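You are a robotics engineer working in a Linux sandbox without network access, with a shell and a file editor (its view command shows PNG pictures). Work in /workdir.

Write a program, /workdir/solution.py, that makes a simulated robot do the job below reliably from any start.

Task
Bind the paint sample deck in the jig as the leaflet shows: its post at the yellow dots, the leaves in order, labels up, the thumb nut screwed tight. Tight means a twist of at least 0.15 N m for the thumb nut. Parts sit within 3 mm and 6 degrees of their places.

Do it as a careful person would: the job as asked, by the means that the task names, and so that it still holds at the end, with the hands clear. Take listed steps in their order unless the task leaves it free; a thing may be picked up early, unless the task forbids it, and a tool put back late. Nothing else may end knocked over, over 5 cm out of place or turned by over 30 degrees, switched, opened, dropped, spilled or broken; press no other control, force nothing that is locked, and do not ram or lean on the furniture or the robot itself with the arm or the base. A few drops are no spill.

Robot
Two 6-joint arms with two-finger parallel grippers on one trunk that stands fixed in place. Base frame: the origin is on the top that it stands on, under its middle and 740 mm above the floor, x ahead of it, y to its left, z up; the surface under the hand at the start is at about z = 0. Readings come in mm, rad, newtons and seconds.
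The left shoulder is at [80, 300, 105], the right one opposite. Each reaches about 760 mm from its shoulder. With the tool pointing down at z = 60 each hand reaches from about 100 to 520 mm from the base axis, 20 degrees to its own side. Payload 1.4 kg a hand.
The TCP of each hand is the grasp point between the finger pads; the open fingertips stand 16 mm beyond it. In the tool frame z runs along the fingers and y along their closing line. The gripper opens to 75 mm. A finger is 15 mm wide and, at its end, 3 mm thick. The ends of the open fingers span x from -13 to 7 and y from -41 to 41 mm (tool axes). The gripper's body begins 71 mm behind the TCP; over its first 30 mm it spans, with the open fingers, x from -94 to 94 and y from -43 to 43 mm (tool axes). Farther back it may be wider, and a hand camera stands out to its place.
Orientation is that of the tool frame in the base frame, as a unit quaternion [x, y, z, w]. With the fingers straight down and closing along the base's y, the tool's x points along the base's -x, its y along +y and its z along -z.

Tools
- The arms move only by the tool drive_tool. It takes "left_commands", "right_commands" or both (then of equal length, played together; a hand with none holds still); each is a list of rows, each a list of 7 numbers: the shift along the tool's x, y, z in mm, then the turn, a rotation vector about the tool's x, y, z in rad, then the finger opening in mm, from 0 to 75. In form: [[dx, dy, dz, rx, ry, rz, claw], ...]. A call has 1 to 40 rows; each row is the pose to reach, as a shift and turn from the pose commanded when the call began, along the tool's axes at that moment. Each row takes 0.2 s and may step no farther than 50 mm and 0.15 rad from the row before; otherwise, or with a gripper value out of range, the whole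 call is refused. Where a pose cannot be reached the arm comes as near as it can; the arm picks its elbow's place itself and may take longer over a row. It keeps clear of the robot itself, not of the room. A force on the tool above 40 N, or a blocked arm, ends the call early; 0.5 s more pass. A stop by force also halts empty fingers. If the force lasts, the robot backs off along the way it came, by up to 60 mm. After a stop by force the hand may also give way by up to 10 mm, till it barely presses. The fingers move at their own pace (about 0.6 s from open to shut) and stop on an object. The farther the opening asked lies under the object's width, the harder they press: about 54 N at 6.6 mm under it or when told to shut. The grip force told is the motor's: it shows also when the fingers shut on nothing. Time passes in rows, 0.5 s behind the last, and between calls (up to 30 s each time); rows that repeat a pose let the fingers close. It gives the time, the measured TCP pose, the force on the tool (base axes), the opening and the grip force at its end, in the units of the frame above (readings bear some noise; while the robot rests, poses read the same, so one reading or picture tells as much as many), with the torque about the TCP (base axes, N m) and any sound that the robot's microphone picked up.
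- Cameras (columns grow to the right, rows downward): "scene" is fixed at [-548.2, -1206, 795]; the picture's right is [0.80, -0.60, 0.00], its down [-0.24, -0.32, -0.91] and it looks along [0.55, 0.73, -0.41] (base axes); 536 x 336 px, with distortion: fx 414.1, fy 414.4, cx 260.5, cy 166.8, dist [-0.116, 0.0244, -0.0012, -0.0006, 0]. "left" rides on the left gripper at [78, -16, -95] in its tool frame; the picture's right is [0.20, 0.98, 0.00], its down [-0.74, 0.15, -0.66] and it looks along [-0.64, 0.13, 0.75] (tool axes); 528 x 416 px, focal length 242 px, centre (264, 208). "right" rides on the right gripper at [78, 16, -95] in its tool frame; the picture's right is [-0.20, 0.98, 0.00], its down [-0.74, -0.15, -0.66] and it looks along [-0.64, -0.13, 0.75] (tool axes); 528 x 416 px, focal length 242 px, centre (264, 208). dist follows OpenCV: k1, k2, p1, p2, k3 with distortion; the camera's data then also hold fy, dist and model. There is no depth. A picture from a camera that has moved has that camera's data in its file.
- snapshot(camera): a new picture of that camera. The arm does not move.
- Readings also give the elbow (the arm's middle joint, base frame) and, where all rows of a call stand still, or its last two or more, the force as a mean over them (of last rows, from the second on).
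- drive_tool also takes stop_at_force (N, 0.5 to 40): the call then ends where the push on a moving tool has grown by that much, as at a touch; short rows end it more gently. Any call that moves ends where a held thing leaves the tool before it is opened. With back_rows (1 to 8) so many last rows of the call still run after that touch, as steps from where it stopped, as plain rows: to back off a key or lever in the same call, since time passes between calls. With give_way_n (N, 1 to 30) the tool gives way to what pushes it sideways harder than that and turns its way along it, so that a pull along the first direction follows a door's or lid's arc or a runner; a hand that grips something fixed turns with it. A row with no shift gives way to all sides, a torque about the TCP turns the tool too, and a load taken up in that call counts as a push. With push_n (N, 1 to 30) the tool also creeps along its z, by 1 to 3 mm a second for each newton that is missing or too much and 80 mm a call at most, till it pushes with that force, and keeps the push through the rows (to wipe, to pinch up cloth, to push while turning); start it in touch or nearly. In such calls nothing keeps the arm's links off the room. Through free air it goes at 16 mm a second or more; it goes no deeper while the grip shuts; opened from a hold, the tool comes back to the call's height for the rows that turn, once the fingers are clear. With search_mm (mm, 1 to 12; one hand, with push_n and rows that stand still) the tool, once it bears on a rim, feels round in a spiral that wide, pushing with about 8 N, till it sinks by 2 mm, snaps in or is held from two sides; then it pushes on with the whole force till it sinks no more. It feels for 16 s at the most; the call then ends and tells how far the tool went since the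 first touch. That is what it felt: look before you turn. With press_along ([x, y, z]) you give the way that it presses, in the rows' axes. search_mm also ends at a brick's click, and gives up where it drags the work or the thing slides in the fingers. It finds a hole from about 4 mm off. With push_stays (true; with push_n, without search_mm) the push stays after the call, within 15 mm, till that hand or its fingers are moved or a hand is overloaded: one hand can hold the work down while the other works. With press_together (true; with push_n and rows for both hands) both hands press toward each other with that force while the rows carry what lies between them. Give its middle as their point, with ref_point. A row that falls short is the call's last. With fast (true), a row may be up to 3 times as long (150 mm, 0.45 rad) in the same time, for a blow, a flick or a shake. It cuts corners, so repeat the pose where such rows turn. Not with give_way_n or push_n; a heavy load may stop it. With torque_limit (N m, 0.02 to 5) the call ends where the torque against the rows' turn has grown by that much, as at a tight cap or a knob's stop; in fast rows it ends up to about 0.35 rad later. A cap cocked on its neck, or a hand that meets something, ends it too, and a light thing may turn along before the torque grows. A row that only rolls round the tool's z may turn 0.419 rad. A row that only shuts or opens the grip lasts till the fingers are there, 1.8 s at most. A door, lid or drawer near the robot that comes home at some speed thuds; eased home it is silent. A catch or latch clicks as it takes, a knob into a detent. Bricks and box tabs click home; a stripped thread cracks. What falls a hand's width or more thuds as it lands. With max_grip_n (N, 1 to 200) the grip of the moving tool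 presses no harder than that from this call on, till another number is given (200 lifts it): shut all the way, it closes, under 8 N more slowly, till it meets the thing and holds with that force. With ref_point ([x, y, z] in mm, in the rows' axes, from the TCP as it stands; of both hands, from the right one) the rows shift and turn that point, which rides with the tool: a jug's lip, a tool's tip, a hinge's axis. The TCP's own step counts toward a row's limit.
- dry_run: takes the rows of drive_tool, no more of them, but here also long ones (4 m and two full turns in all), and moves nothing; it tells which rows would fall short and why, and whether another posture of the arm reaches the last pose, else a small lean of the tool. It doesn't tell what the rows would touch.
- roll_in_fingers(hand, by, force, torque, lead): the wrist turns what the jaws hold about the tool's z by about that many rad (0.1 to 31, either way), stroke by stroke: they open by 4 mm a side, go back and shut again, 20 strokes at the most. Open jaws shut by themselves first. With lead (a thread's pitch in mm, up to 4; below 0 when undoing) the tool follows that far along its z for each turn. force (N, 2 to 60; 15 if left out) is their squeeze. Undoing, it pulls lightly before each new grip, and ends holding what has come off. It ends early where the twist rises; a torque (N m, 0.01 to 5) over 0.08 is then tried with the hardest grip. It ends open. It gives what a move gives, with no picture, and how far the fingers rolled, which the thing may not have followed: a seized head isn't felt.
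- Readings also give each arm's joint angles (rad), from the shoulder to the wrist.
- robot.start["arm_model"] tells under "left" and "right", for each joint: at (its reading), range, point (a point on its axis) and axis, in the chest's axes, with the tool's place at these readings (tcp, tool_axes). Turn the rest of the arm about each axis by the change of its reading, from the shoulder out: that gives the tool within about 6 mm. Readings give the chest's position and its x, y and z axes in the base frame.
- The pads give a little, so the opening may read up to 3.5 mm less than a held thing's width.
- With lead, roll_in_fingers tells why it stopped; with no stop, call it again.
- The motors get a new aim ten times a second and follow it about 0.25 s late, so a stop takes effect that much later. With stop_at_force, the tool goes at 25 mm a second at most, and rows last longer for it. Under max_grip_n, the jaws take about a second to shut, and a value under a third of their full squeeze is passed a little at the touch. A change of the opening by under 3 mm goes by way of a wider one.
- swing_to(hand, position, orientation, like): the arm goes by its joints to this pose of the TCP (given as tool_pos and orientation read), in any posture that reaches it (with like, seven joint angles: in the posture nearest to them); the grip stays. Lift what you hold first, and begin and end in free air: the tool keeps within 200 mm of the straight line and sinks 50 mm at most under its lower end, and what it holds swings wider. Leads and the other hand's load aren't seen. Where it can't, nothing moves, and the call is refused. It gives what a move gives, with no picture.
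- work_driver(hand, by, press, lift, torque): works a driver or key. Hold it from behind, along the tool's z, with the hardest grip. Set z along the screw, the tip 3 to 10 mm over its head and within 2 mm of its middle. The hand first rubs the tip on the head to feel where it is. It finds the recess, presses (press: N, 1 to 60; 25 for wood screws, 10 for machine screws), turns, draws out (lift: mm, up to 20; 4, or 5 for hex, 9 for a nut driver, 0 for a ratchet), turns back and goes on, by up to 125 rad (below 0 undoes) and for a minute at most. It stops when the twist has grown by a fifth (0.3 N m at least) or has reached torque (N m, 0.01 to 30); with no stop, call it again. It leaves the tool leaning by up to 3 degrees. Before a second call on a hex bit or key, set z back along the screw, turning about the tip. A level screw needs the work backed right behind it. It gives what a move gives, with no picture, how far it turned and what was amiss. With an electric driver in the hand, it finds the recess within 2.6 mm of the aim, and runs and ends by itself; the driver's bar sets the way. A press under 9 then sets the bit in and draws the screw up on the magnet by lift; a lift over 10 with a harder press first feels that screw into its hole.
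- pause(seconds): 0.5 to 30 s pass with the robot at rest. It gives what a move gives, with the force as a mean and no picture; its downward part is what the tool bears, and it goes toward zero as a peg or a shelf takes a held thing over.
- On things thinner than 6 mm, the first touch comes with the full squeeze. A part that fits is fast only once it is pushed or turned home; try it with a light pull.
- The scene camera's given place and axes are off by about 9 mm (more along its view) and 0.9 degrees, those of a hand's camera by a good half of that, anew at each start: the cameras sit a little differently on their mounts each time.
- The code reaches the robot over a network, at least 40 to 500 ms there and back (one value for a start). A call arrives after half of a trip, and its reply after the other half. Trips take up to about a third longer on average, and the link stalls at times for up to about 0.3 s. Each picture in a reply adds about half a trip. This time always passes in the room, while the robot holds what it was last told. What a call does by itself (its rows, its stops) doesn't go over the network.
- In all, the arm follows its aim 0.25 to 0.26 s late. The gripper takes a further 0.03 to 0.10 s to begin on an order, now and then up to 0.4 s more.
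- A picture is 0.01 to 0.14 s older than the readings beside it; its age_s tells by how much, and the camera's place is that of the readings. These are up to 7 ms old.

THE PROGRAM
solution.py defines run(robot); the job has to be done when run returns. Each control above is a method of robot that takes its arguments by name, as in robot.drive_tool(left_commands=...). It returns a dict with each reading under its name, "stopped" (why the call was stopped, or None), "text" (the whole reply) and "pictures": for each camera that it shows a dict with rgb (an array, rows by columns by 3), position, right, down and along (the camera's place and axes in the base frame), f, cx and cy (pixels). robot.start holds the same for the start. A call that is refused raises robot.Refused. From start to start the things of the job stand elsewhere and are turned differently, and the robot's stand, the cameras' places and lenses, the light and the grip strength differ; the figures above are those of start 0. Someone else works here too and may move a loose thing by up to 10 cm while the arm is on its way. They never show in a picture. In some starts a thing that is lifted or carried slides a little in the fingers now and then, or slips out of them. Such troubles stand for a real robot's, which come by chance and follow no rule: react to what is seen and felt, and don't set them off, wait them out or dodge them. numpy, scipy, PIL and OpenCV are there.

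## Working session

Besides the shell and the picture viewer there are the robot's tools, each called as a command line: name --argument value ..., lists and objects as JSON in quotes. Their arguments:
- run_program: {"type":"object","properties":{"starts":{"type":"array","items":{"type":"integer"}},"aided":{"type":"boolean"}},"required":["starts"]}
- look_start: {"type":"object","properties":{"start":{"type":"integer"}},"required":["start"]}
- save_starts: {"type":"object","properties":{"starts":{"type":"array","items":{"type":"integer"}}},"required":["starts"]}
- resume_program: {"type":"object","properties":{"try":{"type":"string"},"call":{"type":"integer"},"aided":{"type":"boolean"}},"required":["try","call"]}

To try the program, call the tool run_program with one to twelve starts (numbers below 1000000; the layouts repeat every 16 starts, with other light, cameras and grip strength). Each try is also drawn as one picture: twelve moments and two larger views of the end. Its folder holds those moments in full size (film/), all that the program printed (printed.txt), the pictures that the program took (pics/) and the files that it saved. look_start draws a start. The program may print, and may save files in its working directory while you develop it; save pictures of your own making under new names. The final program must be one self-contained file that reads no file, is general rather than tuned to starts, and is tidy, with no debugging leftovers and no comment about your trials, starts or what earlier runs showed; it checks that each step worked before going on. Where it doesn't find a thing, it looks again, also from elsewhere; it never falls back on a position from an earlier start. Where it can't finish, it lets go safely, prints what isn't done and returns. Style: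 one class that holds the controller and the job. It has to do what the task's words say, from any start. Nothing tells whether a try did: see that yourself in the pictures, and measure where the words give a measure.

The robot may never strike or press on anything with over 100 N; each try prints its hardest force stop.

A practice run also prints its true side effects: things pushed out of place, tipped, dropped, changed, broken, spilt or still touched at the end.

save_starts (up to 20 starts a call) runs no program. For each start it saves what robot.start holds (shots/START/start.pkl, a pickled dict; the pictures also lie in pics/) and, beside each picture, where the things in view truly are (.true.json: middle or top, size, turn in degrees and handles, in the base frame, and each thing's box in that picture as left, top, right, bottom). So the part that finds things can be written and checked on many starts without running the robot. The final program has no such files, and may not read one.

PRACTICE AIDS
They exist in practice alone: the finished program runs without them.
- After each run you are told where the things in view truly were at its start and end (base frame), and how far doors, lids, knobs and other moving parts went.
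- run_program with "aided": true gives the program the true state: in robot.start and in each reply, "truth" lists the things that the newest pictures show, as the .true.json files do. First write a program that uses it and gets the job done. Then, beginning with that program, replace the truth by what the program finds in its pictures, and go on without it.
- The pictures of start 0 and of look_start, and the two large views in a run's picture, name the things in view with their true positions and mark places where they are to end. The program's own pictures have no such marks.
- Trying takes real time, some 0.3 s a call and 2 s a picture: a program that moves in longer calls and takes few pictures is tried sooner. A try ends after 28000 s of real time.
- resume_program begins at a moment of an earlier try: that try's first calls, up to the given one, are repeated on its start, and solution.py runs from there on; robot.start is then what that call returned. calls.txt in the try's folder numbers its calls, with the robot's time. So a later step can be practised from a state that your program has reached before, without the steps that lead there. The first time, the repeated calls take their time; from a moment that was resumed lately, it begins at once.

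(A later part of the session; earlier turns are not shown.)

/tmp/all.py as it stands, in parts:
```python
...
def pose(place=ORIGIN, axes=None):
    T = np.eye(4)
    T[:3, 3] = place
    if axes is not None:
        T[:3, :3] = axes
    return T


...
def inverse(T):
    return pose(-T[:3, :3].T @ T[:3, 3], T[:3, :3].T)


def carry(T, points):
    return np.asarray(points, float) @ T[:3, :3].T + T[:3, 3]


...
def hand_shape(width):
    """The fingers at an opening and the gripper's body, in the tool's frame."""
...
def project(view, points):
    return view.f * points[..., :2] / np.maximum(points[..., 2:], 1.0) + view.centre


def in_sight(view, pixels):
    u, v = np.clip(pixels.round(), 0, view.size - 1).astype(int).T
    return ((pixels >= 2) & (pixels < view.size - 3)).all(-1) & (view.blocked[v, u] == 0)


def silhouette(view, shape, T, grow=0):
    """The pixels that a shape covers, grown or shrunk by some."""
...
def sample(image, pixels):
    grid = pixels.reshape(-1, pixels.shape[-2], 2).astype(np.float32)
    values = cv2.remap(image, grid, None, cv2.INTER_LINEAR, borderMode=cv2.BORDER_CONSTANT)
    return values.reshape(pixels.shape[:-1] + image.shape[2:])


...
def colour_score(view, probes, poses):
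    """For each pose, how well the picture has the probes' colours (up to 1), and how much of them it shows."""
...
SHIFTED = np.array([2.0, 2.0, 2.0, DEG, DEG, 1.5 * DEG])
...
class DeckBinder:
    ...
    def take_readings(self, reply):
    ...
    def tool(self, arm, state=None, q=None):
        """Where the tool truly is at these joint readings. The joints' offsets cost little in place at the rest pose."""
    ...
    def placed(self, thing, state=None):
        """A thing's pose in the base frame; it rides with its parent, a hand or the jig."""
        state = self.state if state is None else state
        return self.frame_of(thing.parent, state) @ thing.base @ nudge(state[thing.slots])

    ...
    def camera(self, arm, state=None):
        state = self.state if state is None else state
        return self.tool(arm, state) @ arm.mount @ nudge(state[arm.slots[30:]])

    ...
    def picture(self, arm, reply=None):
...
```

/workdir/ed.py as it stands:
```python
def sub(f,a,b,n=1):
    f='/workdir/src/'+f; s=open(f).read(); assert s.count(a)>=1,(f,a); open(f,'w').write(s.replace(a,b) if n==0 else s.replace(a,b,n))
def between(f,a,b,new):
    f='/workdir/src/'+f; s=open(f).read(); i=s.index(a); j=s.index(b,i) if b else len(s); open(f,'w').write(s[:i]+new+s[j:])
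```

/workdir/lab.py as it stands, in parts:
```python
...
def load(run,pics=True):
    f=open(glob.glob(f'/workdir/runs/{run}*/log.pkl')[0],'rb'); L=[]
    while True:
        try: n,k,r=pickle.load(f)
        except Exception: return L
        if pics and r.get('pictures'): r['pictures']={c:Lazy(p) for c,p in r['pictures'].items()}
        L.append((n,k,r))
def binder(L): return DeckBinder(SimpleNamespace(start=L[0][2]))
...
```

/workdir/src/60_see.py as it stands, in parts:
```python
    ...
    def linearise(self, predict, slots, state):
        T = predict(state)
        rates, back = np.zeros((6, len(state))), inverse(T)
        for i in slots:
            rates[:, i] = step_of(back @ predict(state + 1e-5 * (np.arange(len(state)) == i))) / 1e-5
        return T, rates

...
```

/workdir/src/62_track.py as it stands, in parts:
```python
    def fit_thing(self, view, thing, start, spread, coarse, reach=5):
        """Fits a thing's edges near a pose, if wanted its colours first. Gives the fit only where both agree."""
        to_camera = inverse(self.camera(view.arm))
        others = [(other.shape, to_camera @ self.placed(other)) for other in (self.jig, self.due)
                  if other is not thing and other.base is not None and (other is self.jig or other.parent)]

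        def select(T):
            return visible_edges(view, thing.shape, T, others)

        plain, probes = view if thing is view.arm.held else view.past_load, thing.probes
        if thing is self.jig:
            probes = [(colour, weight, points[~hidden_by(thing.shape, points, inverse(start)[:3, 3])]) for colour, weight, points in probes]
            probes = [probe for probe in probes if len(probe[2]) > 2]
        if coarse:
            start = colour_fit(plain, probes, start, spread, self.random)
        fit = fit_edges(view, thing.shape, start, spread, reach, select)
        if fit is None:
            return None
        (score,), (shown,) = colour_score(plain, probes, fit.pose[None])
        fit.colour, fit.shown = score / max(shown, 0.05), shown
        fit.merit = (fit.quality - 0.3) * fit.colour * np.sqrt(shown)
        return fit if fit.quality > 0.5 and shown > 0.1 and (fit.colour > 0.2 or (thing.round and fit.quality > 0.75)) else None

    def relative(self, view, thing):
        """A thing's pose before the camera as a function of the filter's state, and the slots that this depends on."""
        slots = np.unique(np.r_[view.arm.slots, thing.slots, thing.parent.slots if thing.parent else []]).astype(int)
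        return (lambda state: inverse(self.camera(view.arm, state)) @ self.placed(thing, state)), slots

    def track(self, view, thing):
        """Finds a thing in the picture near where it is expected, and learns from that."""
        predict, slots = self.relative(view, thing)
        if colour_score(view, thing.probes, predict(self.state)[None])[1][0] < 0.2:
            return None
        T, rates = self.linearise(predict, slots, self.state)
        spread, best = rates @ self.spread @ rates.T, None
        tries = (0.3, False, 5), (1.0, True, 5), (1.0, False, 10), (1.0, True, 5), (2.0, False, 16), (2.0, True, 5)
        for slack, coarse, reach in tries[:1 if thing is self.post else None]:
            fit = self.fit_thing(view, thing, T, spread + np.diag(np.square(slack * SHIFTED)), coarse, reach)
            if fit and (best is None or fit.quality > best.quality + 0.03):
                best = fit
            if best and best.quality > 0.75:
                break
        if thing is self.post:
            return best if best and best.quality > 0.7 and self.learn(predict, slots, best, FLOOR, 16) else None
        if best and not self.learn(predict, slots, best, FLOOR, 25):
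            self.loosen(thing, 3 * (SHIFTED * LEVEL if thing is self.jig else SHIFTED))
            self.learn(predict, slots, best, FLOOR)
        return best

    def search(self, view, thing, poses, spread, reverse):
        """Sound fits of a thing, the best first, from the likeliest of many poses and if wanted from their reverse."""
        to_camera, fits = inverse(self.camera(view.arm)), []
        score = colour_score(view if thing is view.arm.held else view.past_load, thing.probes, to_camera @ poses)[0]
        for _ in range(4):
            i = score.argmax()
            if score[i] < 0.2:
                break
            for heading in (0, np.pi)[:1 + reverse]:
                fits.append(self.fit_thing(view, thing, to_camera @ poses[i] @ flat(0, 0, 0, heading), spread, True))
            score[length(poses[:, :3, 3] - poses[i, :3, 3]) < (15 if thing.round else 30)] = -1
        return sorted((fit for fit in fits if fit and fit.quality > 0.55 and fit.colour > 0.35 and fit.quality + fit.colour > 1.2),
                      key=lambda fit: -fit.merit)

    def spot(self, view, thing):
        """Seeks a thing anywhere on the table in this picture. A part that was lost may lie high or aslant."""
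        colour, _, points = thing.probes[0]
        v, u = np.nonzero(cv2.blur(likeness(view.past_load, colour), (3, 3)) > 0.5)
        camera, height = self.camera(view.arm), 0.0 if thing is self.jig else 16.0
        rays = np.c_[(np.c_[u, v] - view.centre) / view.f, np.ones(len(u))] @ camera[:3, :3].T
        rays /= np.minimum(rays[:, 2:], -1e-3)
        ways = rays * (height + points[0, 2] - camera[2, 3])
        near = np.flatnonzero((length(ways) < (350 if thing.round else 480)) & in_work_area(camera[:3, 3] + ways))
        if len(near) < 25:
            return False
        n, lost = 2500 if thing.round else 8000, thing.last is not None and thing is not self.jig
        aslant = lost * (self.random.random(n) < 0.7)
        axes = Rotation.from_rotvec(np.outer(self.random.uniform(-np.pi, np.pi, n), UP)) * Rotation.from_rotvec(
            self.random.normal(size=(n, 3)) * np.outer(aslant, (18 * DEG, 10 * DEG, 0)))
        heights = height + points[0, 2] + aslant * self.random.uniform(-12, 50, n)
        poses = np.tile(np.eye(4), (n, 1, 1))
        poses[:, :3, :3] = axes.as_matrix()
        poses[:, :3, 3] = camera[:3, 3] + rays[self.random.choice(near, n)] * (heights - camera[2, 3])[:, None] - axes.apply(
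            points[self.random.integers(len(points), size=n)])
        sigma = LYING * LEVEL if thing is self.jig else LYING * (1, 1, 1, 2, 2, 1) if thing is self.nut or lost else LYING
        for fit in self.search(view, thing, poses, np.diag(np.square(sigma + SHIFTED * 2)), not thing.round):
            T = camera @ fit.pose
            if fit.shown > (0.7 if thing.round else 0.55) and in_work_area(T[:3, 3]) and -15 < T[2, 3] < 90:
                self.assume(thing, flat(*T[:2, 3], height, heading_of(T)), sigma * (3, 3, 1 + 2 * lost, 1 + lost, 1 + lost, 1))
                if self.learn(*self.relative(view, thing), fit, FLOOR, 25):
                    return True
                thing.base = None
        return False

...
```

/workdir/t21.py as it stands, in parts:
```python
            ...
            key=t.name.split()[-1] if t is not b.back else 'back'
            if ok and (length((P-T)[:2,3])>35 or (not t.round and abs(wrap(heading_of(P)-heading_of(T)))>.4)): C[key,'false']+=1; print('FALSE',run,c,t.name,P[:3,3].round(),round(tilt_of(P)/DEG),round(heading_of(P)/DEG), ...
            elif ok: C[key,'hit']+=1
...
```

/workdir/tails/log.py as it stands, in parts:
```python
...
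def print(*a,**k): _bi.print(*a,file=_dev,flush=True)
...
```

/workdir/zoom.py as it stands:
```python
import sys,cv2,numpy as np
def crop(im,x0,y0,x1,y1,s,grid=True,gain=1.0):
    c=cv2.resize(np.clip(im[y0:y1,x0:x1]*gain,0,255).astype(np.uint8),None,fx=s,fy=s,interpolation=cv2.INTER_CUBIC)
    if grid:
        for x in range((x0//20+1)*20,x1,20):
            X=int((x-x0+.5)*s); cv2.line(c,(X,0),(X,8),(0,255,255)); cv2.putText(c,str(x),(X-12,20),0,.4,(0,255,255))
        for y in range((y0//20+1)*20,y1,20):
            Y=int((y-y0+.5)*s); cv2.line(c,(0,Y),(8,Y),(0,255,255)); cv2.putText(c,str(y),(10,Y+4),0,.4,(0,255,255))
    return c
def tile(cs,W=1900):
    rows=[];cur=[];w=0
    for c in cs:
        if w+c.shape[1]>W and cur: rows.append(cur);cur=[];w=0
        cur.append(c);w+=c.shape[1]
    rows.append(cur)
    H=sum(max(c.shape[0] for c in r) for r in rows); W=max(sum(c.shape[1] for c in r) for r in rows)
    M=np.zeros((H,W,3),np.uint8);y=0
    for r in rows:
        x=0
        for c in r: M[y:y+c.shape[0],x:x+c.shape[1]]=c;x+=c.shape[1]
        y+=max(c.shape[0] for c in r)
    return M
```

View /workdir/v/a.png

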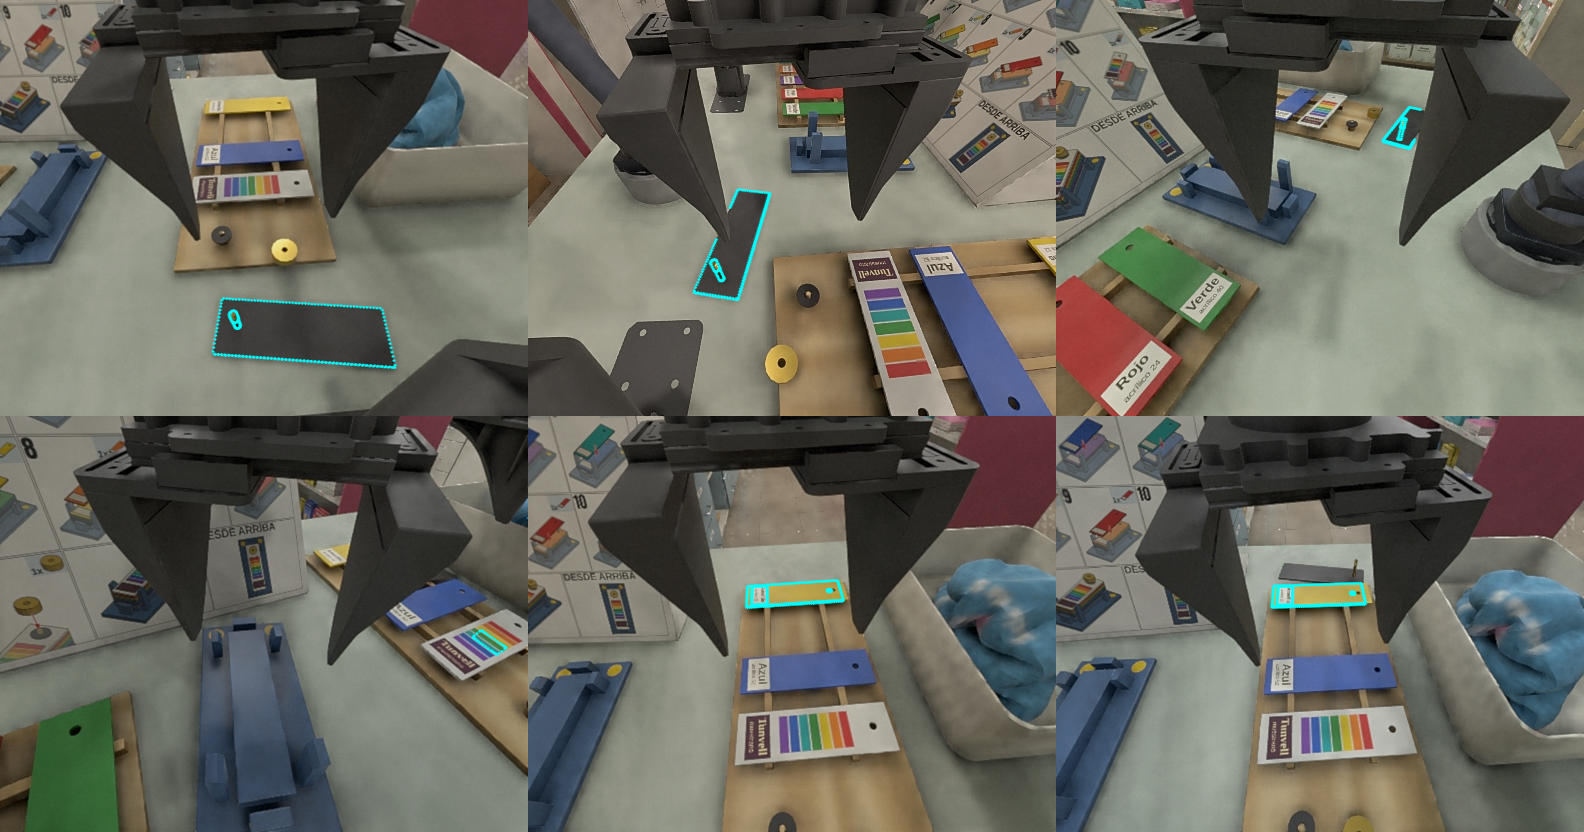

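```bash
cd /workdir && cat > /tmp/e3.py <<'E'
import sys; sys.path.insert(0,'/workdir')
from ed import *
between('62_track.py','    def track(self, view, thing):','        if thing is self.post:\n            return best','''    def best_fit(self, view, thing, T, spread, best=None):
        """Fits a thing in ever wider ways, until a fit is good."""
        tries = (0.3, False, 5), (1.0, True, 5), (1.0, False, 10), (1.0, True, 5), (2.0, False, 16), (2.0, True, 5)
        for slack, coarse, reach in tries[:1 if thing is self.post else None]:
            if best and best.quality > 0.75:
                break
            fit = self.fit_thing(view, thing, T, spread + np.diag(np.square(slack * SHIFTED)), coarse, reach)
            if fit and (best is None or fit.quality > best.quality + 0.03):
                best = fit
        return best

    def track(self, view, thing):
        """Finds a thing in the picture near where it is expected, and learns from that."""
        predict, slots = self.relative(view, thing)
        if colour_score(view, thing.probes, predict(self.state)[None])[1][0] < 0.2:
            return None
        T, rates = self.linearise(predict, slots, self.state)
        best = self.best_fit(view, thing, T, rates @ self.spread @ rates.T)
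''')
between('62_track.py','        return sorted((fit for fit in fits if fit and fit.quality > 0.55','    def spot(','''        fits = [self.best_fit(view, thing, fit.pose, spread, fit) for fit in fits if fit and fit.colour > 0.35]
        return sorted((fit for fit in fits if fit.quality > 0.6 and fit.body > 0.4 and fit.quality + fit.colour > 1.2),
                      key=lambda fit: -fit.merit)

''')
sub('60_see.py','''        fit.colour, fit.shown = score / max(shown, 0.05), shown
''','''        fit.colour, fit.shown = score / max(shown, 0.05), shown
        (score,), (area,) = colour_score(plain, [probe for probe in probes if probe[1] > 0], fit.pose[None])
        fit.body = score / max(area, 0.05)
''') if 'fit.colour, fit.shown' in open('/workdir/src/60_see.py').read() else sub('62_track.py','''        fit.colour, fit.shown = score / max(shown, 0.05), shown
''','''        fit.colour, fit.shown = score / max(shown, 0.05), shown
        (score,), (area,) = colour_score(plain, [probe for probe in probes if probe[1] > 0], fit.pose[None])
        fit.body = score / max(area, 0.05)
''')
E
grep -n "def track\|def search\|fit.colour, fit.shown\|def spot" src/*.py
```

```text
src/62_track.py:20:        fit.colour, fit.shown = score / max(shown, 0.05), shown
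src/62_track.py:29:    def track(self, view, thing):
src/62_track.py:50:    def search(self, view, thing, poses, spread, reverse):
src/62_track.py:64:    def spot(self, view, thing):
```

```bash
cd /workdir && python3 /tmp/e3.py && sed -n 1,75p src/62_track.py && sed -i 's/and (length((P-T)\[:2,3\])>35 or (not t.round and abs(wrap(heading_of(P)-heading_of(T)))>.4))/and (length((P-T)[:2,3])>25 or (not t.round and abs(wrap(heading_of(P)-heading_of(T)))>.4))/' t21.py && (OMP_NUM_THREADS=1 timeout 550 python3 t21.py 0 > /tmp/a0.txt 2>&1 & OMP_NUM_THREADS=1 timeout 550 python3 t21.py 1 > /tmp/a1.txt 2>&1; wait; cat /tmp/a0.txt /tmp/a1.txt)
```

```text
    def fit_thing(self, view, thing, start, spread, coarse, reach=5):
        """Fits a thing's edges near a pose, if wanted its colours first. Gives the fit only where both agree."""
        to_camera = inverse(self.camera(view.arm))
        others = [(other.shape, to_camera @ self.placed(other)) for other in (self.jig, self.due)
                  if other is not thing and other.base is not None and (other is self.jig or other.parent)]

        def select(T):
            return visible_edges(view, thing.shape, T, others)

        plain, probes = view if thing is view.arm.held else view.past_load, thing.probes
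        if thing is self.jig:
            probes = [(colour, weight, points[~hidden_by(thing.shape, points, inverse(start)[:3, 3])]) for colour, weight, points in probes]
            probes = [probe for probe in probes if len(probe[2]) > 2]
        if coarse:
            start = colour_fit(plain, probes, start, spread, self.random)
        fit = fit_edges(view, thing.shape, start, spread, reach, select)
        if fit is None:
            return None
        (score,), (shown,) = colour_score(plain, probes, fit.pose[None])
        fit.colour, fit.shown = score / max(shown, 0.05), shown
        (score,), (area,) = colour_score(plain, [probe for probe in probes if probe[1] > 0], fit.pose[None])
        fit.body = score / max(area, 0.05)
        fit.merit = (fit.quality - 0.3) * fit.colour * np.sqrt(shown)
        return fit if fit.quality > 0.5 and shown > 0.1 and (fit.colour > 0.2 or (thing.round and fit.quality > 0.75)) else None

    def relative(self, view, thing):
        """A thing's pose before the camera as a function of the filter's state, and the slots that this depends on."""
        slots = np.unique(np.r_[view.arm.slots, thing.slots, thing.parent.slots if thing.parent else []]).astype(int)
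        return (lambda state: inverse(self.camera(view.arm, state)) @ self.placed(thing, state)), slots

    def best_fit(self, view, thing, T, spread, best=None):
        """Fits a thing in ever wider ways, until a fit is good."""
        tries = (0.3, False, 5), (1.0, True, 5), (1.0, False, 10), (1.0, True, 5), (2.0, False, 16), (2.0, True, 5)
        for slack, coarse, reach in tries[:1 if thing is self.post else None]:
            if best and best.quality > 0.75:
                break
            fit = self.fit_thing(view, thing, T, spread + np.diag(np.square(slack * SHIFTED)), coarse, reach)
            if fit and (best is None or fit.quality > best.quality + 0.03):
                best = fit
        return best

    def track(self, view, thing):
        """Finds a thing in the picture near where it is expected, and learns from that."""
        predict, slots = self.relative(view, thing)
        if colour_score(view, thing.probes, predict(self.state)[None])[1][0] < 0.2:
            return None
        T, rates = self.linearise(predict, slots, self.state)
        best = self.best_fit(view, thing, T, rates @ self.spread @ rates.T)
        if thing is self.post:
            return best if best and best.quality > 0.7 and self.learn(predict, slots, best, FLOOR, 16) else None
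        if best and not self.learn(predict, slots, best, FLOOR, 25):
            self.loosen(thing, 3 * (SHIFTED * LEVEL if thing is self.jig else SHIFTED))
            self.learn(predict, slots, best, FLOOR)
        return best

    def search(self, view, thing, poses, spread, reverse):
        """Sound fits of a thing, the best first, from the likeliest of many poses and if wanted from their reverse."""
        to_camera, fits = inverse(self.camera(view.arm)), []
        score = colour_score(view if thing is view.arm.held else view.past_load, thing.probes, to_camera @ poses)[0]
        for _ in range(4):
            i = score.argmax()
            if score[i] < 0.2:
                break
            for heading in (0, np.pi)[:1 + reverse]:
                fits.append(self.fit_thing(view, thing, to_camera @ poses[i] @ flat(0, 0, 0, heading), spread, True))
            score[length(poses[:, :3, 3] - poses[i, :3, 3]) < (15 if thing.round else 30)] = -1
        fits = [self.best_fit(view, thing, fit.pose, spread, fit) for fit in fits if fit and fit.colour > 0.35]
        return sorted((fit for fit in fits if fit.quality > 0.6 and fit.body > 0.4 and fit.quality + fit.colour > 1.2),
                      key=lambda fit: -fit.merit)

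    def spot(self, view, thing):
        """Seeks a thing anywhere on the table in this picture. A part that was lost may lie high or aslant."""
        colour, _, points = thing.probes[0]
        v, u = np.nonzero(cv2.blur(likeness(view.past_load, colour), (3, 3)) > 0.5)
        camera, height = self.camera(view.arm), 0.0 if thing is self.jig else 16.0
FALSE 008_start107 25 back cover [  60. -251.    4.] 27 89 [ 440. -256.   20.] -87
miss 008_start107 25 thumb nut 231
FALSE 008_start107 27 back cover [ 412. -265.   19.] 10 -92 [ 440. -256.   20.] -87
miss 008_start111 27 thumb nut 232
miss 022_start212 10 washer 243
miss 022_start215 6 thumb nut 237
miss 022_start215 10 washer 244
miss 022_start215 10 thumb nut 227
[(('back', 'false'), 2), (('back', 'hit'), 16), (('jig', 'hit'), 43), (('leaf', 'hit'), 25), (('nut', 'hit'), 13), (('nut', 'miss'), 4), (('unknown', False), 21), (('unknown', True), 2), (('washer', 'hit'), 10), (('washer', 'miss'), 2)]
miss 008_start110 27 thumb nut 272
miss 008_start96 27 washer 268
miss 010_start1 8 back cover 411
miss 010_start1 12 yellow leaf 246
miss 022_start214 6 back cover 409
[(('back', 'hit'), 27), (('back', 'miss'), 2), (('jig', 'hit'), 32), (('leaf', 'hit'), 28), (('leaf', 'miss'), 1), (('nut', 'hit'), 10), (('nut', 'miss'), 1), (('unknown', False), 21), (('washer', 'hit'), 7), (('washer', 'miss'), 1)]
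```

```bash
cd /workdir && timeout 300 python3 t22.py 008_start107:25:back 008_start107:27:back 022_start212:10:washer 022_start215:6:thumb 022_start215:10:thumb 010_start1:12:yellow 008_start107:25:thumb 008_start110:27:thumb 022_start215:10:washer
```

```text
008_start107:25:back
False False
008_start107:27:back
   [ 427. -261.   13.] -92 10 151 0.76 0.64 0.68 0.242 [array([0.23, 0.39], dtype=float32), array([0.21, 0.29], dtype=float32), array([0., 0.], dtype=float32)]
   [ 413. -262.   23.] -92 10 141 0.76 0.66 0.63 0.24 [array([0.22, 0.35], dtype=float32), array([0.2 , 0.28], dtype=float32), array([0., 0.], dtype=float32)]
   [ 425. -261.   14.] 88 10 189 0.61 0.52 0.83 0.146 [array([0.22, 0.39], dtype=float32), array([0.2 , 0.29], dtype=float32), array([0.  , 0.15], dtype=float32)]
   [ 428. -260.   11.] 88 10 191 0.61 0.52 0.84 0.147 [array([0.23, 0.39], dtype=float32), array([0.21, 0.29], dtype=float32), array([-0.  ,  0.15], dtype=float32)]
   [ 438. -253.    6.] 91 11 218 0.63 0.55 0.88 0.172 [array([0.24, 0.41], dtype=float32), array([0.24, 0.32], dtype=float32), array([0.01, 0.15], dtype=float32)]
   [ 428. -261.   12.] 88 10 191 0.61 0.52 0.84 0.149 [array([0.23, 0.39], dtype=float32), array([0.21, 0.29], dtype=float32), array([-0.  ,  0.15], dtype=float32)]
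   [ 437. -253.    6.] 92 11 218 0.65 0.55 0.88 0.179 [array([0.24, 0.41], dtype=float32), array([0.24, 0.32], dtype=float32), array([0.01, 0.15], dtype=float32)]
   [ 429. -260.   11.] 88 10 191 0.61 0.53 0.84 0.148 [array([0.23, 0.39], dtype=float32), array([0.21, 0.29], dtype=float32), array([-0.  ,  0.15], dtype=float32)]
   [ 437. -254.    7.] 91 11 217 0.62 0.55 0.88 0.165 [array([0.24, 0.41], dtype=float32), array([0.24, 0.32], dtype=float32), array([0.01, 0.15], dtype=float32)]
True [ 429. -262.   16.]
022_start212:10:washer
   [ 237. -167.   17.] -130 3 65 0.74 0.65 1.0 0.287 [array([0.2 , 0.55], dtype=float32), array([0.45, 0.45], dtype=float32)]
   [ 237. -167.   17.] -130 6 65 0.75 0.61 1.0 0.279 [array([0.16, 0.55], dtype=float32), array([0.45, 0.45], dtype=float32)]
   [ 237. -167.   16.] -129 5 65 0.75 0.63 1.0 0.287 [array([0.18, 0.55], dtype=float32), array([0.45, 0.45], dtype=float32)]
   [ 237. -167.   17.] -130 6 65 0.75 0.61 1.0 0.277 [array([0.16, 0.55], dtype=float32), array([0.45, 0.45], dtype=float32)]
   [ 237. -167.   17.] -141 5 65 0.75 0.63 1.0 0.286 [array([0.18, 0.55], dtype=float32), array([0.45, 0.45], dtype=float32)]
   [ 237. -167.   17.] -130 6 65 0.75 0.61 1.0 0.278 [array([0.16, 0.55], dtype=float32), array([0.45, 0.45], dtype=float32)]
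   [ 237. -168.   17.] -129 6 64 0.75 0.62 1.0 0.281 [array([0.17, 0.55], dtype=float32), array([0.45, 0.45], dtype=float32)]
False False
022_start215:6:thumb
   [ 164. -240.   21.] -132 3 61 0.9 0.43 1.0 0.257 [array([-0.01,  0.55], dtype=float32), array([0.44, 0.45], dtype=float32)]
False False
022_start215:10:thumb
   [ 161. -244.   22.] 21 6 48 1.0 0.61 1.0 0.425 [array([0.16, 0.55], dtype=float32), array([0.45, 0.45], dtype=float32)]
False False
010_start1:12:yellow
   [ 537. -207.   21.] -95 5 234 0.6 0.84 0.94 0.242 [array([0.4, 0.4], dtype=float32), array([0.19, 0.34], dtype=float32), array([0.1, 0.1], dtype=float32), array([0.1, 0.1], dtype=float32)]
   [ 537. -207.   21.] -95 5 234 0.59 0.84 0.94 0.238 [array([0.4, 0.4], dtype=float32), array([0.19, 0.34], dtype=float32), array([0.1, 0.1], dtype=float32), array([0.1, 0.1], dtype=float32)]
   [ 538. -207.   21.] -95 5 234 0.6 0.84 0.94 0.242 [array([0.4, 0.4], dtype=float32), array([0.19, 0.34], dtype=float32), array([0.1, 0.1], dtype=float32), array([0.1, 0.1], dtype=float32)]
   [ 537. -207.   21.] -95 5 234 0.6 0.84 0.94 0.242 [array([0.4, 0.4], dtype=float32), array([0.19, 0.34], dtype=float32), array([0.1, 0.1], dtype=float32), array([0.1, 0.1], dtype=float32)]
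   [ 529. -214.   28.] -94 3 229 0.78 0.94 0.95 0.438 [array([0.4 , 0.43], dtype=float32), array([0.29, 0.32], dtype=float32), array([0.1, 0.1], dtype=float32), array([0.1, 0.1], dtype=float32)]
True [ 526. -215.   20.]
008_start107:25:thumb
   [ 240. -271.   16.] 44 4 61 0.85 0.56 1.0 0.307 [array([0.11, 0.55], dtype=float32), array([0.45, 0.45], dtype=float32)]
False False
008_start110:27:thumb
   [ 322. -229.    4.] -39 8 69 0.64 0.37 1.0 0.123 [array([-0.08,  0.55], dtype=float32), array([0.45, 0.45], dtype=float32)]
   [ 326. -229.   -2.] -39 13 69 0.62 0.36 1.0 0.117 [array([-0.09,  0.55], dtype=float32), array([0.45, 0.45], dtype=float32)]
   [ 325. -231.   -2.] -35 24 68 0.51 0.42 1.0 0.09 [array([-0.03,  0.55], dtype=float32), array([0.44, 0.45], dtype=float32)]
   [ 325. -229.   -0.] -39 10 69 0.61 0.36 1.0 0.111 [array([-0.09,  0.55], dtype=float32), array([0.45, 0.45], dtype=float32)]
   [ 320. -235.    2.] -26 58 69 0.55 0.54 1.0 0.136 [array([0.18, 0.55], dtype=float32), array([0.36, 0.45], dtype=float32)]
   [ 326. -229.   -1.] -40 10 69 0.67 0.36 1.0 0.133 [array([-0.09,  0.55], dtype=float32), array([0.45, 0.45], dtype=float32)]
   [ 327. -235.   -6.] -23 59 70 0.56 0.51 1.0 0.13 [array([0.18, 0.55], dtype=float32), array([0.33, 0.45], dtype=float32)]
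False False
022_start215:10:washer
   [ 189. -192.   20.] 4 14 59 0.85 0.54 1.0 0.296 [array([0.09, 0.55], dtype=float32), array([0.45, 0.45], dtype=float32)]
False False
```

View /workdir/v/a.png

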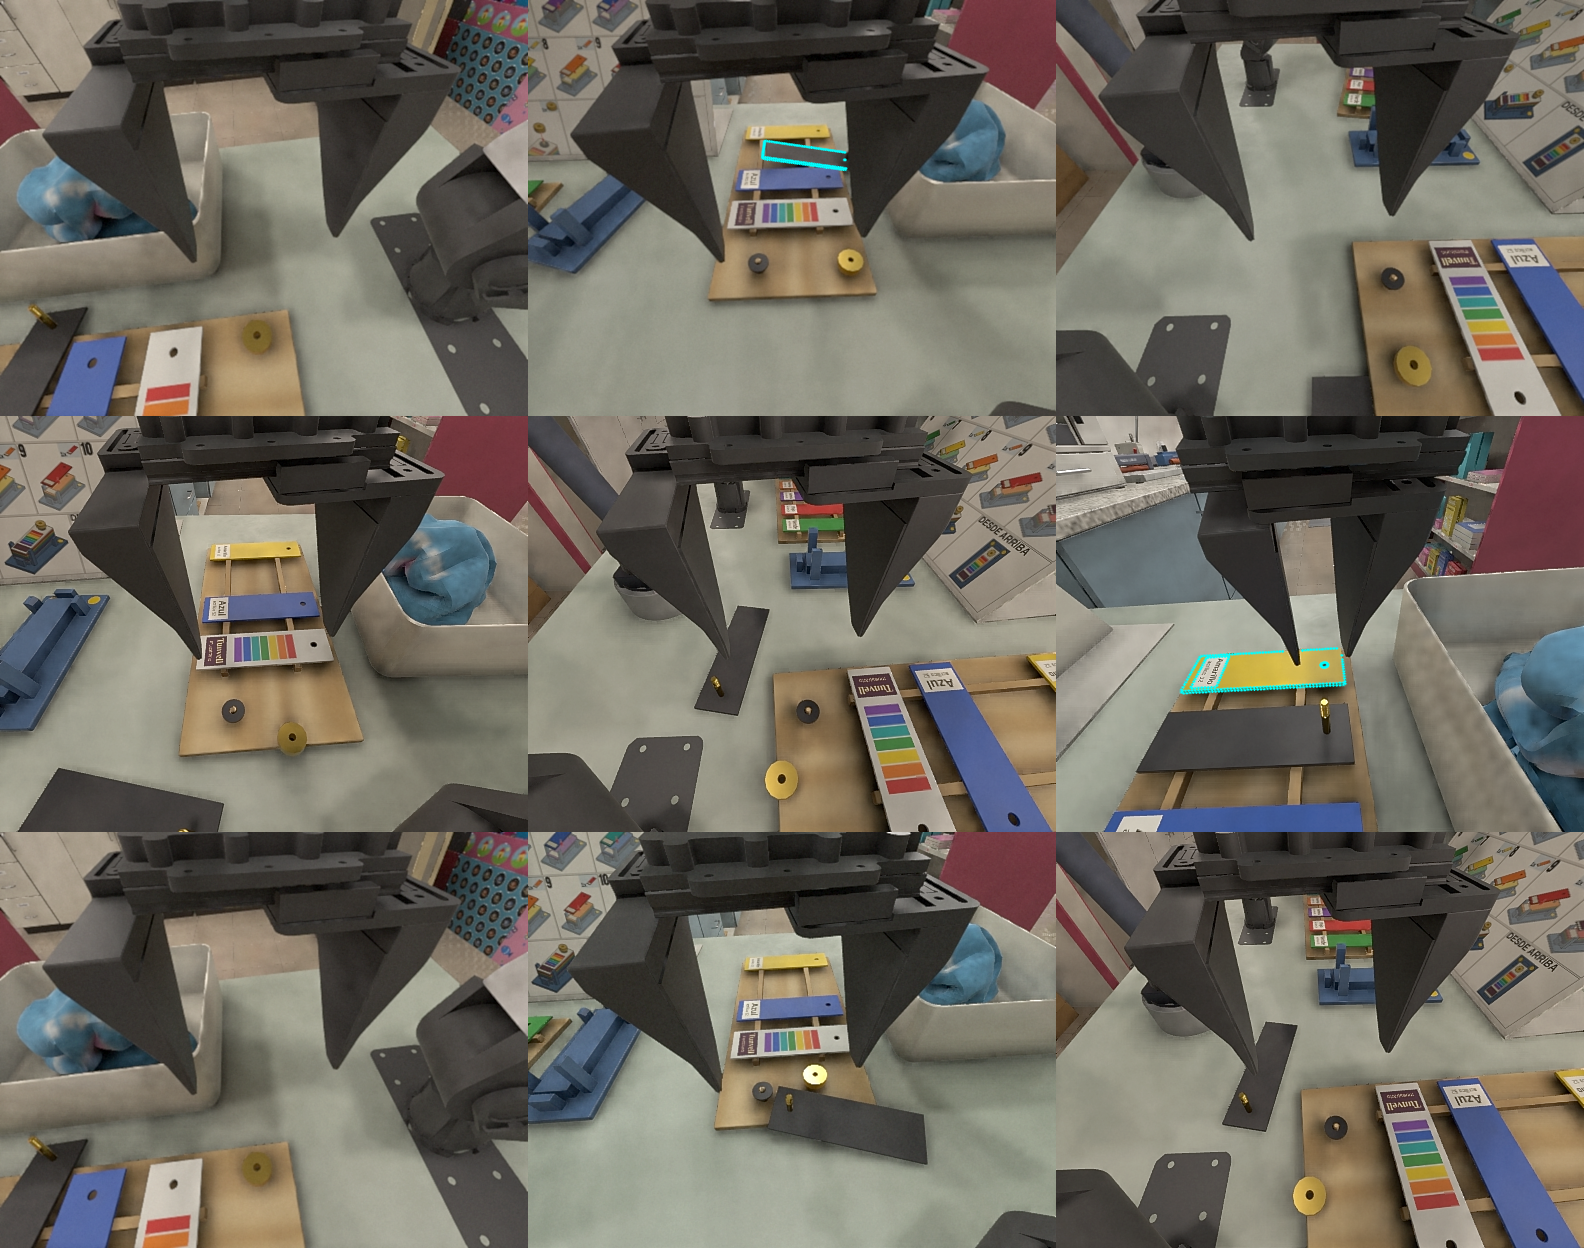

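```bash
cd /workdir && cat > t23.py <<'E'
from lab import *
# colours of nut, washer, back cover and their surroundings, raw and balanced on the fingers
def hsv(c): return cv2.cvtColor(np.float32(c).reshape(1,-1,3),cv2.COLOR_RGB2HSV)[0]
half=int(sys.argv[1]); out=[]
runs=[d.split('/')[-1] for d in sorted(glob.glob('runs/*_start*')) if glob.glob(d+'/log.pkl')][half::2]
for run in runs:
    try:
        L=load(run)
        if 'arm_model' not in L[0][2] or L[0][2]['time_s']>0: continue
    except Exception: continue
    b=binder(L)
    for a in b.arms: b.picture(a,L[0][2])
    n=0
    for c,(name,k,r) in enumerate(L[1:200],1):
        if 'left_tool_pos' in r:
            b.take_readings(r)
            if min(a.width for a in b.arms)<20: break
        if name!='snapshot' or k['camera']=='scene': continue
        arm=b.arms[k['camera']=='right']
        if b.tool(arm)[2,3]<110: continue
        n+=1
        if n>6: break
        v=b.picture(arm,r); st=b.state.copy(),b.spread.copy()
        fm=silhouette(v,hand_shape(arm.width),inverse(b.camera(arm))@b.tool(arm),-4)>0
        fin=np.median(v.rgb[fm],0); ref=np.percentile(v.rgb.max(2)[v.blocked==0],75)
        for t in (b.back,b.washer,b.nut,b.jig,b.parts[5],b.parts[6]):
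            if b.spot(v,t):
                P=inverse(b.camera(arm))@b.placed(t)
                px=project(v,carry(P,t.probes[0][2])); px=px[in_sight(v,px)]; q=project(v,carry(P,t.probes[1][2])); q=q[in_sight(v,q)]
                if len(px)>3 and len(q)>3: out.append((run,c,arm.name,t.name,fin,ref,np.median(sample(v.rgb,px[None])[0],0),np.median(sample(v.rgb,q[None])[0],0)))
            t.base=None; b.state,b.spread=st[0].copy(),st[1].copy()
pickle.dump(out,open(f'/tmp/col{half}.pkl','wb'))
E
sed -i 's/ and fit.body > 0.4//' src/62_track.py; sed -i '/(score,), (area,) = colour_score/d;/fit.body = /d' src/62_track.py
(OMP_NUM_THREADS=1 timeout 550 python3 t23.py 0 & OMP_NUM_THREADS=1 timeout 550 python3 t23.py 1; wait)
cat > t24.py <<'E'
from lab import *
def hsv(c): return cv2.cvtColor(np.float32(c).reshape(1,-1,3),cv2.COLOR_RGB2HSV)[0,0]
O=sum((pickle.load(open(f'/tmp/col{h}.pkl','rb')) for h in (0,1)),[])
for nm in ('thumb nut','washer','back cover','jig','yellow leaf','orange leaf'):
    print(nm)
    R=[]
    for run,c,arm,name,fin,ref,col,sur in O:
        if name!=nm: continue
        g=fin.mean()/fin
        R.append(np.r_[hsv(col)/(1,1,ref),hsv(col*g)/(1,1,ref),hsv(sur)/(1,1,ref),hsv(sur*g)/(1,1,ref),fin/fin.mean()])
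        if nm in('thumb nut','washer'): print(' ',run[-8:],c,R[-1])
    R=np.array(R); print('  pct\n',np.percentile(R,[0,10,50,90,100],axis=0))
E
timeout 100 python3 t24.py
```

```text
thumb nut
  start111 10 [46.27  0.68  1.1  47.18  0.62  1.03 37.94  0.56  0.7  36.75  0.47  0.65  1.07  1.04  0.89]
  0_start2 10 [46.43  0.61  1.69 51.19  0.54  1.56 35.    0.44  0.88 37.08  0.33  0.81  1.08  1.01  0.91]
  2_start2 6 [45.39  0.62  1.68 49.86  0.55  1.55 36.08  0.42  0.86 38.59  0.31  0.8   1.08  1.01  0.91]
  3_start2 6 [44.75  0.64  1.63 48.97  0.57  1.5  35.13  0.44  0.9  37.25  0.34  0.83  1.08  1.01  0.91]
  start212 6 [49.7   0.48  1.76 58.11  0.36  1.61 34.18  0.45  0.79 36.1   0.33  0.72  1.09  1.01  0.9 ]
  start212 10 [42.16  0.69  0.9  44.9   0.64  0.84 34.56  0.46  0.78 36.12  0.39  0.73  1.06  1.01  0.93]
  start212 12 [43.73  0.67  1.14 47.55  0.59  1.03 35.35  0.47  0.74 35.84  0.33  0.67  1.1   1.03  0.87]
  start215 6 [40.41  0.71  0.76 44.49  0.63  0.69 29.5   0.4   0.92 25.42  0.22  0.82  1.11  1.02  0.87]
  start215 10 [42.03  0.69  1.29 47.71  0.64  1.18 32.04  0.34  0.87 38.98  0.22  0.8   1.09  0.99  0.92]
  start219 6 [44.74  0.66  1.33 45.97  0.59  1.23 35.74  0.46  0.64 32.81  0.35  0.6   1.08  1.04  0.88]
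  0_start1 8 [ 44.     0.69   0.84  45.34   0.64   0.79  78.1    0.11   0.84 166.63   0.06   0.82   1.05   1.02   0.92]
  0_start5 8 [46.37  0.61  1.01 46.08  0.6   1.   40.44  0.4   0.89 39.44  0.38  0.88  1.01  1.01  0.98]
  start208 6 [59.27  0.43  1.8  74.25  0.42  1.86 37.55  0.37  0.79 52.31  0.3   0.73  1.08  0.96  0.96]
  start214 6 [48.34  0.6   1.14 48.34  0.6   1.14 52.32  0.27  0.72 52.32  0.27  0.72  1.    1.    1.  ]
  pct
 [[ 40.41   0.43   0.76  44.49   0.36   0.69  29.5    0.11   0.64  25.42   0.06   0.6    1.     0.96   0.87]
 [ 42.07   0.52   0.86  45.03   0.46   0.81  32.68   0.29   0.7   33.72   0.22   0.66   1.02   0.99   0.88]
 [ 45.07   0.65   1.22  47.63   0.6    1.16  35.54   0.43   0.81  37.16   0.33   0.77   1.08   1.01   0.91]
 [ 49.29   0.69   1.74  56.03   0.64   1.6   48.75   0.47   0.89  52.32   0.38   0.83   1.1    1.03   0.97]
 [ 59.27   0.71   1.8   74.25   0.64   1.86  78.1    0.56   0.92 166.63   0.47   0.88   1.11   1.04   1.  ]]
washer
  start111 10 [ 37.57   0.17   0.33 321.53   0.04   0.31  36.96   0.49   1.    34.57   0.39   0.94   1.07   1.04   0.89]
  0_start2 8 [ 34.42   0.1    0.34 258.95   0.04   0.33  34.15   0.46   0.9   32.96   0.38   0.85   1.06   1.02   0.92]
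  0_start2 10 [33.87  0.2   0.42 27.95  0.04  0.39 35.43  0.44  0.85 37.67  0.33  0.78  1.08  1.01  0.91]
  2_start2 6 [ 40.31   0.16   0.4  125.36   0.01   0.37  34.9    0.42   0.82  36.88   0.31   0.76   1.08   1.01   0.91]
  3_start2 6 [39.31  0.18  0.41 61.99  0.03  0.38 34.83  0.45  0.91 36.85  0.34  0.84  1.08  1.01  0.91]
  start212 6 [ 24.42   0.15   0.39 264.55   0.05   0.37  33.81   0.43   0.8   35.45   0.3    0.73   1.09   1.01   0.9 ]
  start212 10 [29.64  0.23  0.25 24.86  0.12  0.23 33.34  0.48  0.79 34.6   0.4   0.74  1.06  1.01  0.93]
  start212 12 [ 33.66   0.13   0.36 232.2    0.09   0.36  33.98   0.44   0.78  33.26   0.29   0.71   1.1    1.03   0.87]
  start215 6 [ 26.64   0.18   0.37 255.18   0.07   0.35  33.06   0.5    0.98  34.08   0.35   0.88   1.11   1.02   0.87]
  start215 10 [22.26  0.19  0.22 11.75  0.04  0.21 32.65  0.5   0.71 37.58  0.41  0.65  1.09  0.99  0.92]
  start219 6 [ 43.13   0.14   0.39 245.56   0.05   0.38  38.1    0.44   0.83  35.61   0.32   0.77   1.08   1.04   0.88]
  _start96 10 [ 34.54   0.19   0.3  255.54   0.04   0.28  33.56   0.48   0.82  33.26   0.34   0.75   1.1    1.03   0.87]
  0_start1 8 [ 23.28   0.08   0.4  254.95   0.07   0.4   33.89   0.42   0.87  32.11   0.33   0.82   1.05   1.02   0.92]
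  0_start5 8 [112.5    0.02   0.31 198.79   0.03   0.31  35.97   0.36   0.86  34.53   0.34   0.85   1.01   1.01   0.98]
  start208 6 [ 57.97   0.05   0.4  154.44   0.1    0.41  35.76   0.38   0.84  49.28   0.31   0.78   1.08   0.96   0.96]
  start214 6 [116.74   0.03   0.43 116.74   0.03   0.43  36.62   0.35   0.87  36.62   0.35   0.87   1.     1.     1.  ]
  pct
 [[ 22.26   0.02   0.22  11.75   0.01   0.21  32.65   0.35   0.71  32.11   0.29   0.65   1.     0.96   0.87]
 [ 23.85   0.04   0.27  26.41   0.03   0.26  33.2    0.37   0.78  33.11   0.31   0.72   1.03   1.     0.87]
 [ 34.48   0.16   0.38 215.5    0.04   0.36  34.49   0.44   0.84  35.03   0.34   0.78   1.08   1.01   0.91]
 [ 85.23   0.2    0.41 261.75   0.1    0.41  36.79   0.49   0.95  37.62   0.39   0.88   1.1    1.03   0.97]
 [116.74   0.23   0.43 321.53   0.12   0.43  38.1    0.5    1.    49.28   0.41   0.94   1.11   1.04   1.  ]]
back cover
  pct
 [[ 22.75   0.01   0.28 117.02   0.02   0.27  33.45   0.09   0.27  24.32   0.04   0.25   0.98   0.94   0.86]
 [ 26.     0.02   0.34 205.48   0.04   0.35  34.51   0.11   0.31  33.56   0.08   0.29   1.     1.     0.9 ]
 [ 39.69   0.06   0.46 227.92   0.07   0.47  37.4    0.34   0.65  37.23   0.3    0.63   1.05   1.01   0.93]
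 [219.98   0.12   0.54 251.95   0.11   0.55  84.2    0.54   1.04 164.83   0.47   1.02   1.09   1.03   1.  ]
 [229.14   0.14   0.59 341.     0.13   0.62  94.66   0.56   1.08 301.95   0.49   1.15   1.09   1.05   1.01]]
jig
  pct
 [[207.41   0.27   0.5  207.7    0.39   0.57  58.08   0.03   0.55 139.72   0.05   0.57   0.95   0.94   0.84]
 [210.97   0.36   0.57 214.98   0.43   0.63  73.6    0.06   0.61 153.2    0.06   0.61   1.     1.     0.89]
 [213.88   0.43   0.62 217.56   0.49   0.67 119.     0.09   0.68 187.31   0.1    0.68   1.05   1.02   0.93]
 [215.7    0.5    0.71 219.32   0.54   0.72 180.22   0.14   0.77 209.59   0.18   0.77   1.09   1.04   0.99]
 [217.1    0.53   0.75 221.89   0.57   0.76 207.28   0.22   0.82 220.93   0.28   0.82   1.12   1.05   1.01]]
yellow leaf
  pct
 [[42.96  0.48  1.14 45.54  0.48  1.13 32.14  0.2   0.58 31.74  0.09  0.56  0.97  0.94  0.87]
 [45.24  0.53  1.23 47.    0.49  1.14 36.46  0.26  0.77 35.76  0.23  0.75  1.    1.    0.88]
 [46.87  0.6   1.29 48.97  0.53  1.22 41.78  0.39  0.93 41.31  0.32  0.88  1.05  1.02  0.93]
 [50.33  0.68  1.38 51.11  0.64  1.37 53.36  0.48  1.1  59.79  0.43  1.04  1.1   1.03  1.  ]
 [52.64  0.75  1.5  61.15  0.68  1.47 61.93  0.61  1.2  65.4   0.58  1.17  1.11  1.04  1.01]]
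orange leaf
  pct
 [[22.26  0.77  0.93 21.44  0.77  0.92 30.8   0.39  0.4  29.51  0.4   0.39  0.95  0.99  0.88]
 [22.9   0.78  0.97 22.25  0.77  0.95 31.75  0.43  0.46 30.23  0.41  0.45  0.98  1.01  0.91]
 [23.74  0.8   1.03 23.18  0.79  1.   34.29  0.5   0.51 32.24  0.46  0.5   1.03  1.02  0.95]
 [24.97  0.83  1.23 23.7   0.8   1.2  37.94  0.54  0.63 34.87  0.5   0.62  1.06  1.04  1.  ]
 [25.3   0.84  1.32 26.54  0.81  1.26 43.27  0.56  0.69 39.64  0.52  0.66  1.12  1.05  1.01]]
```

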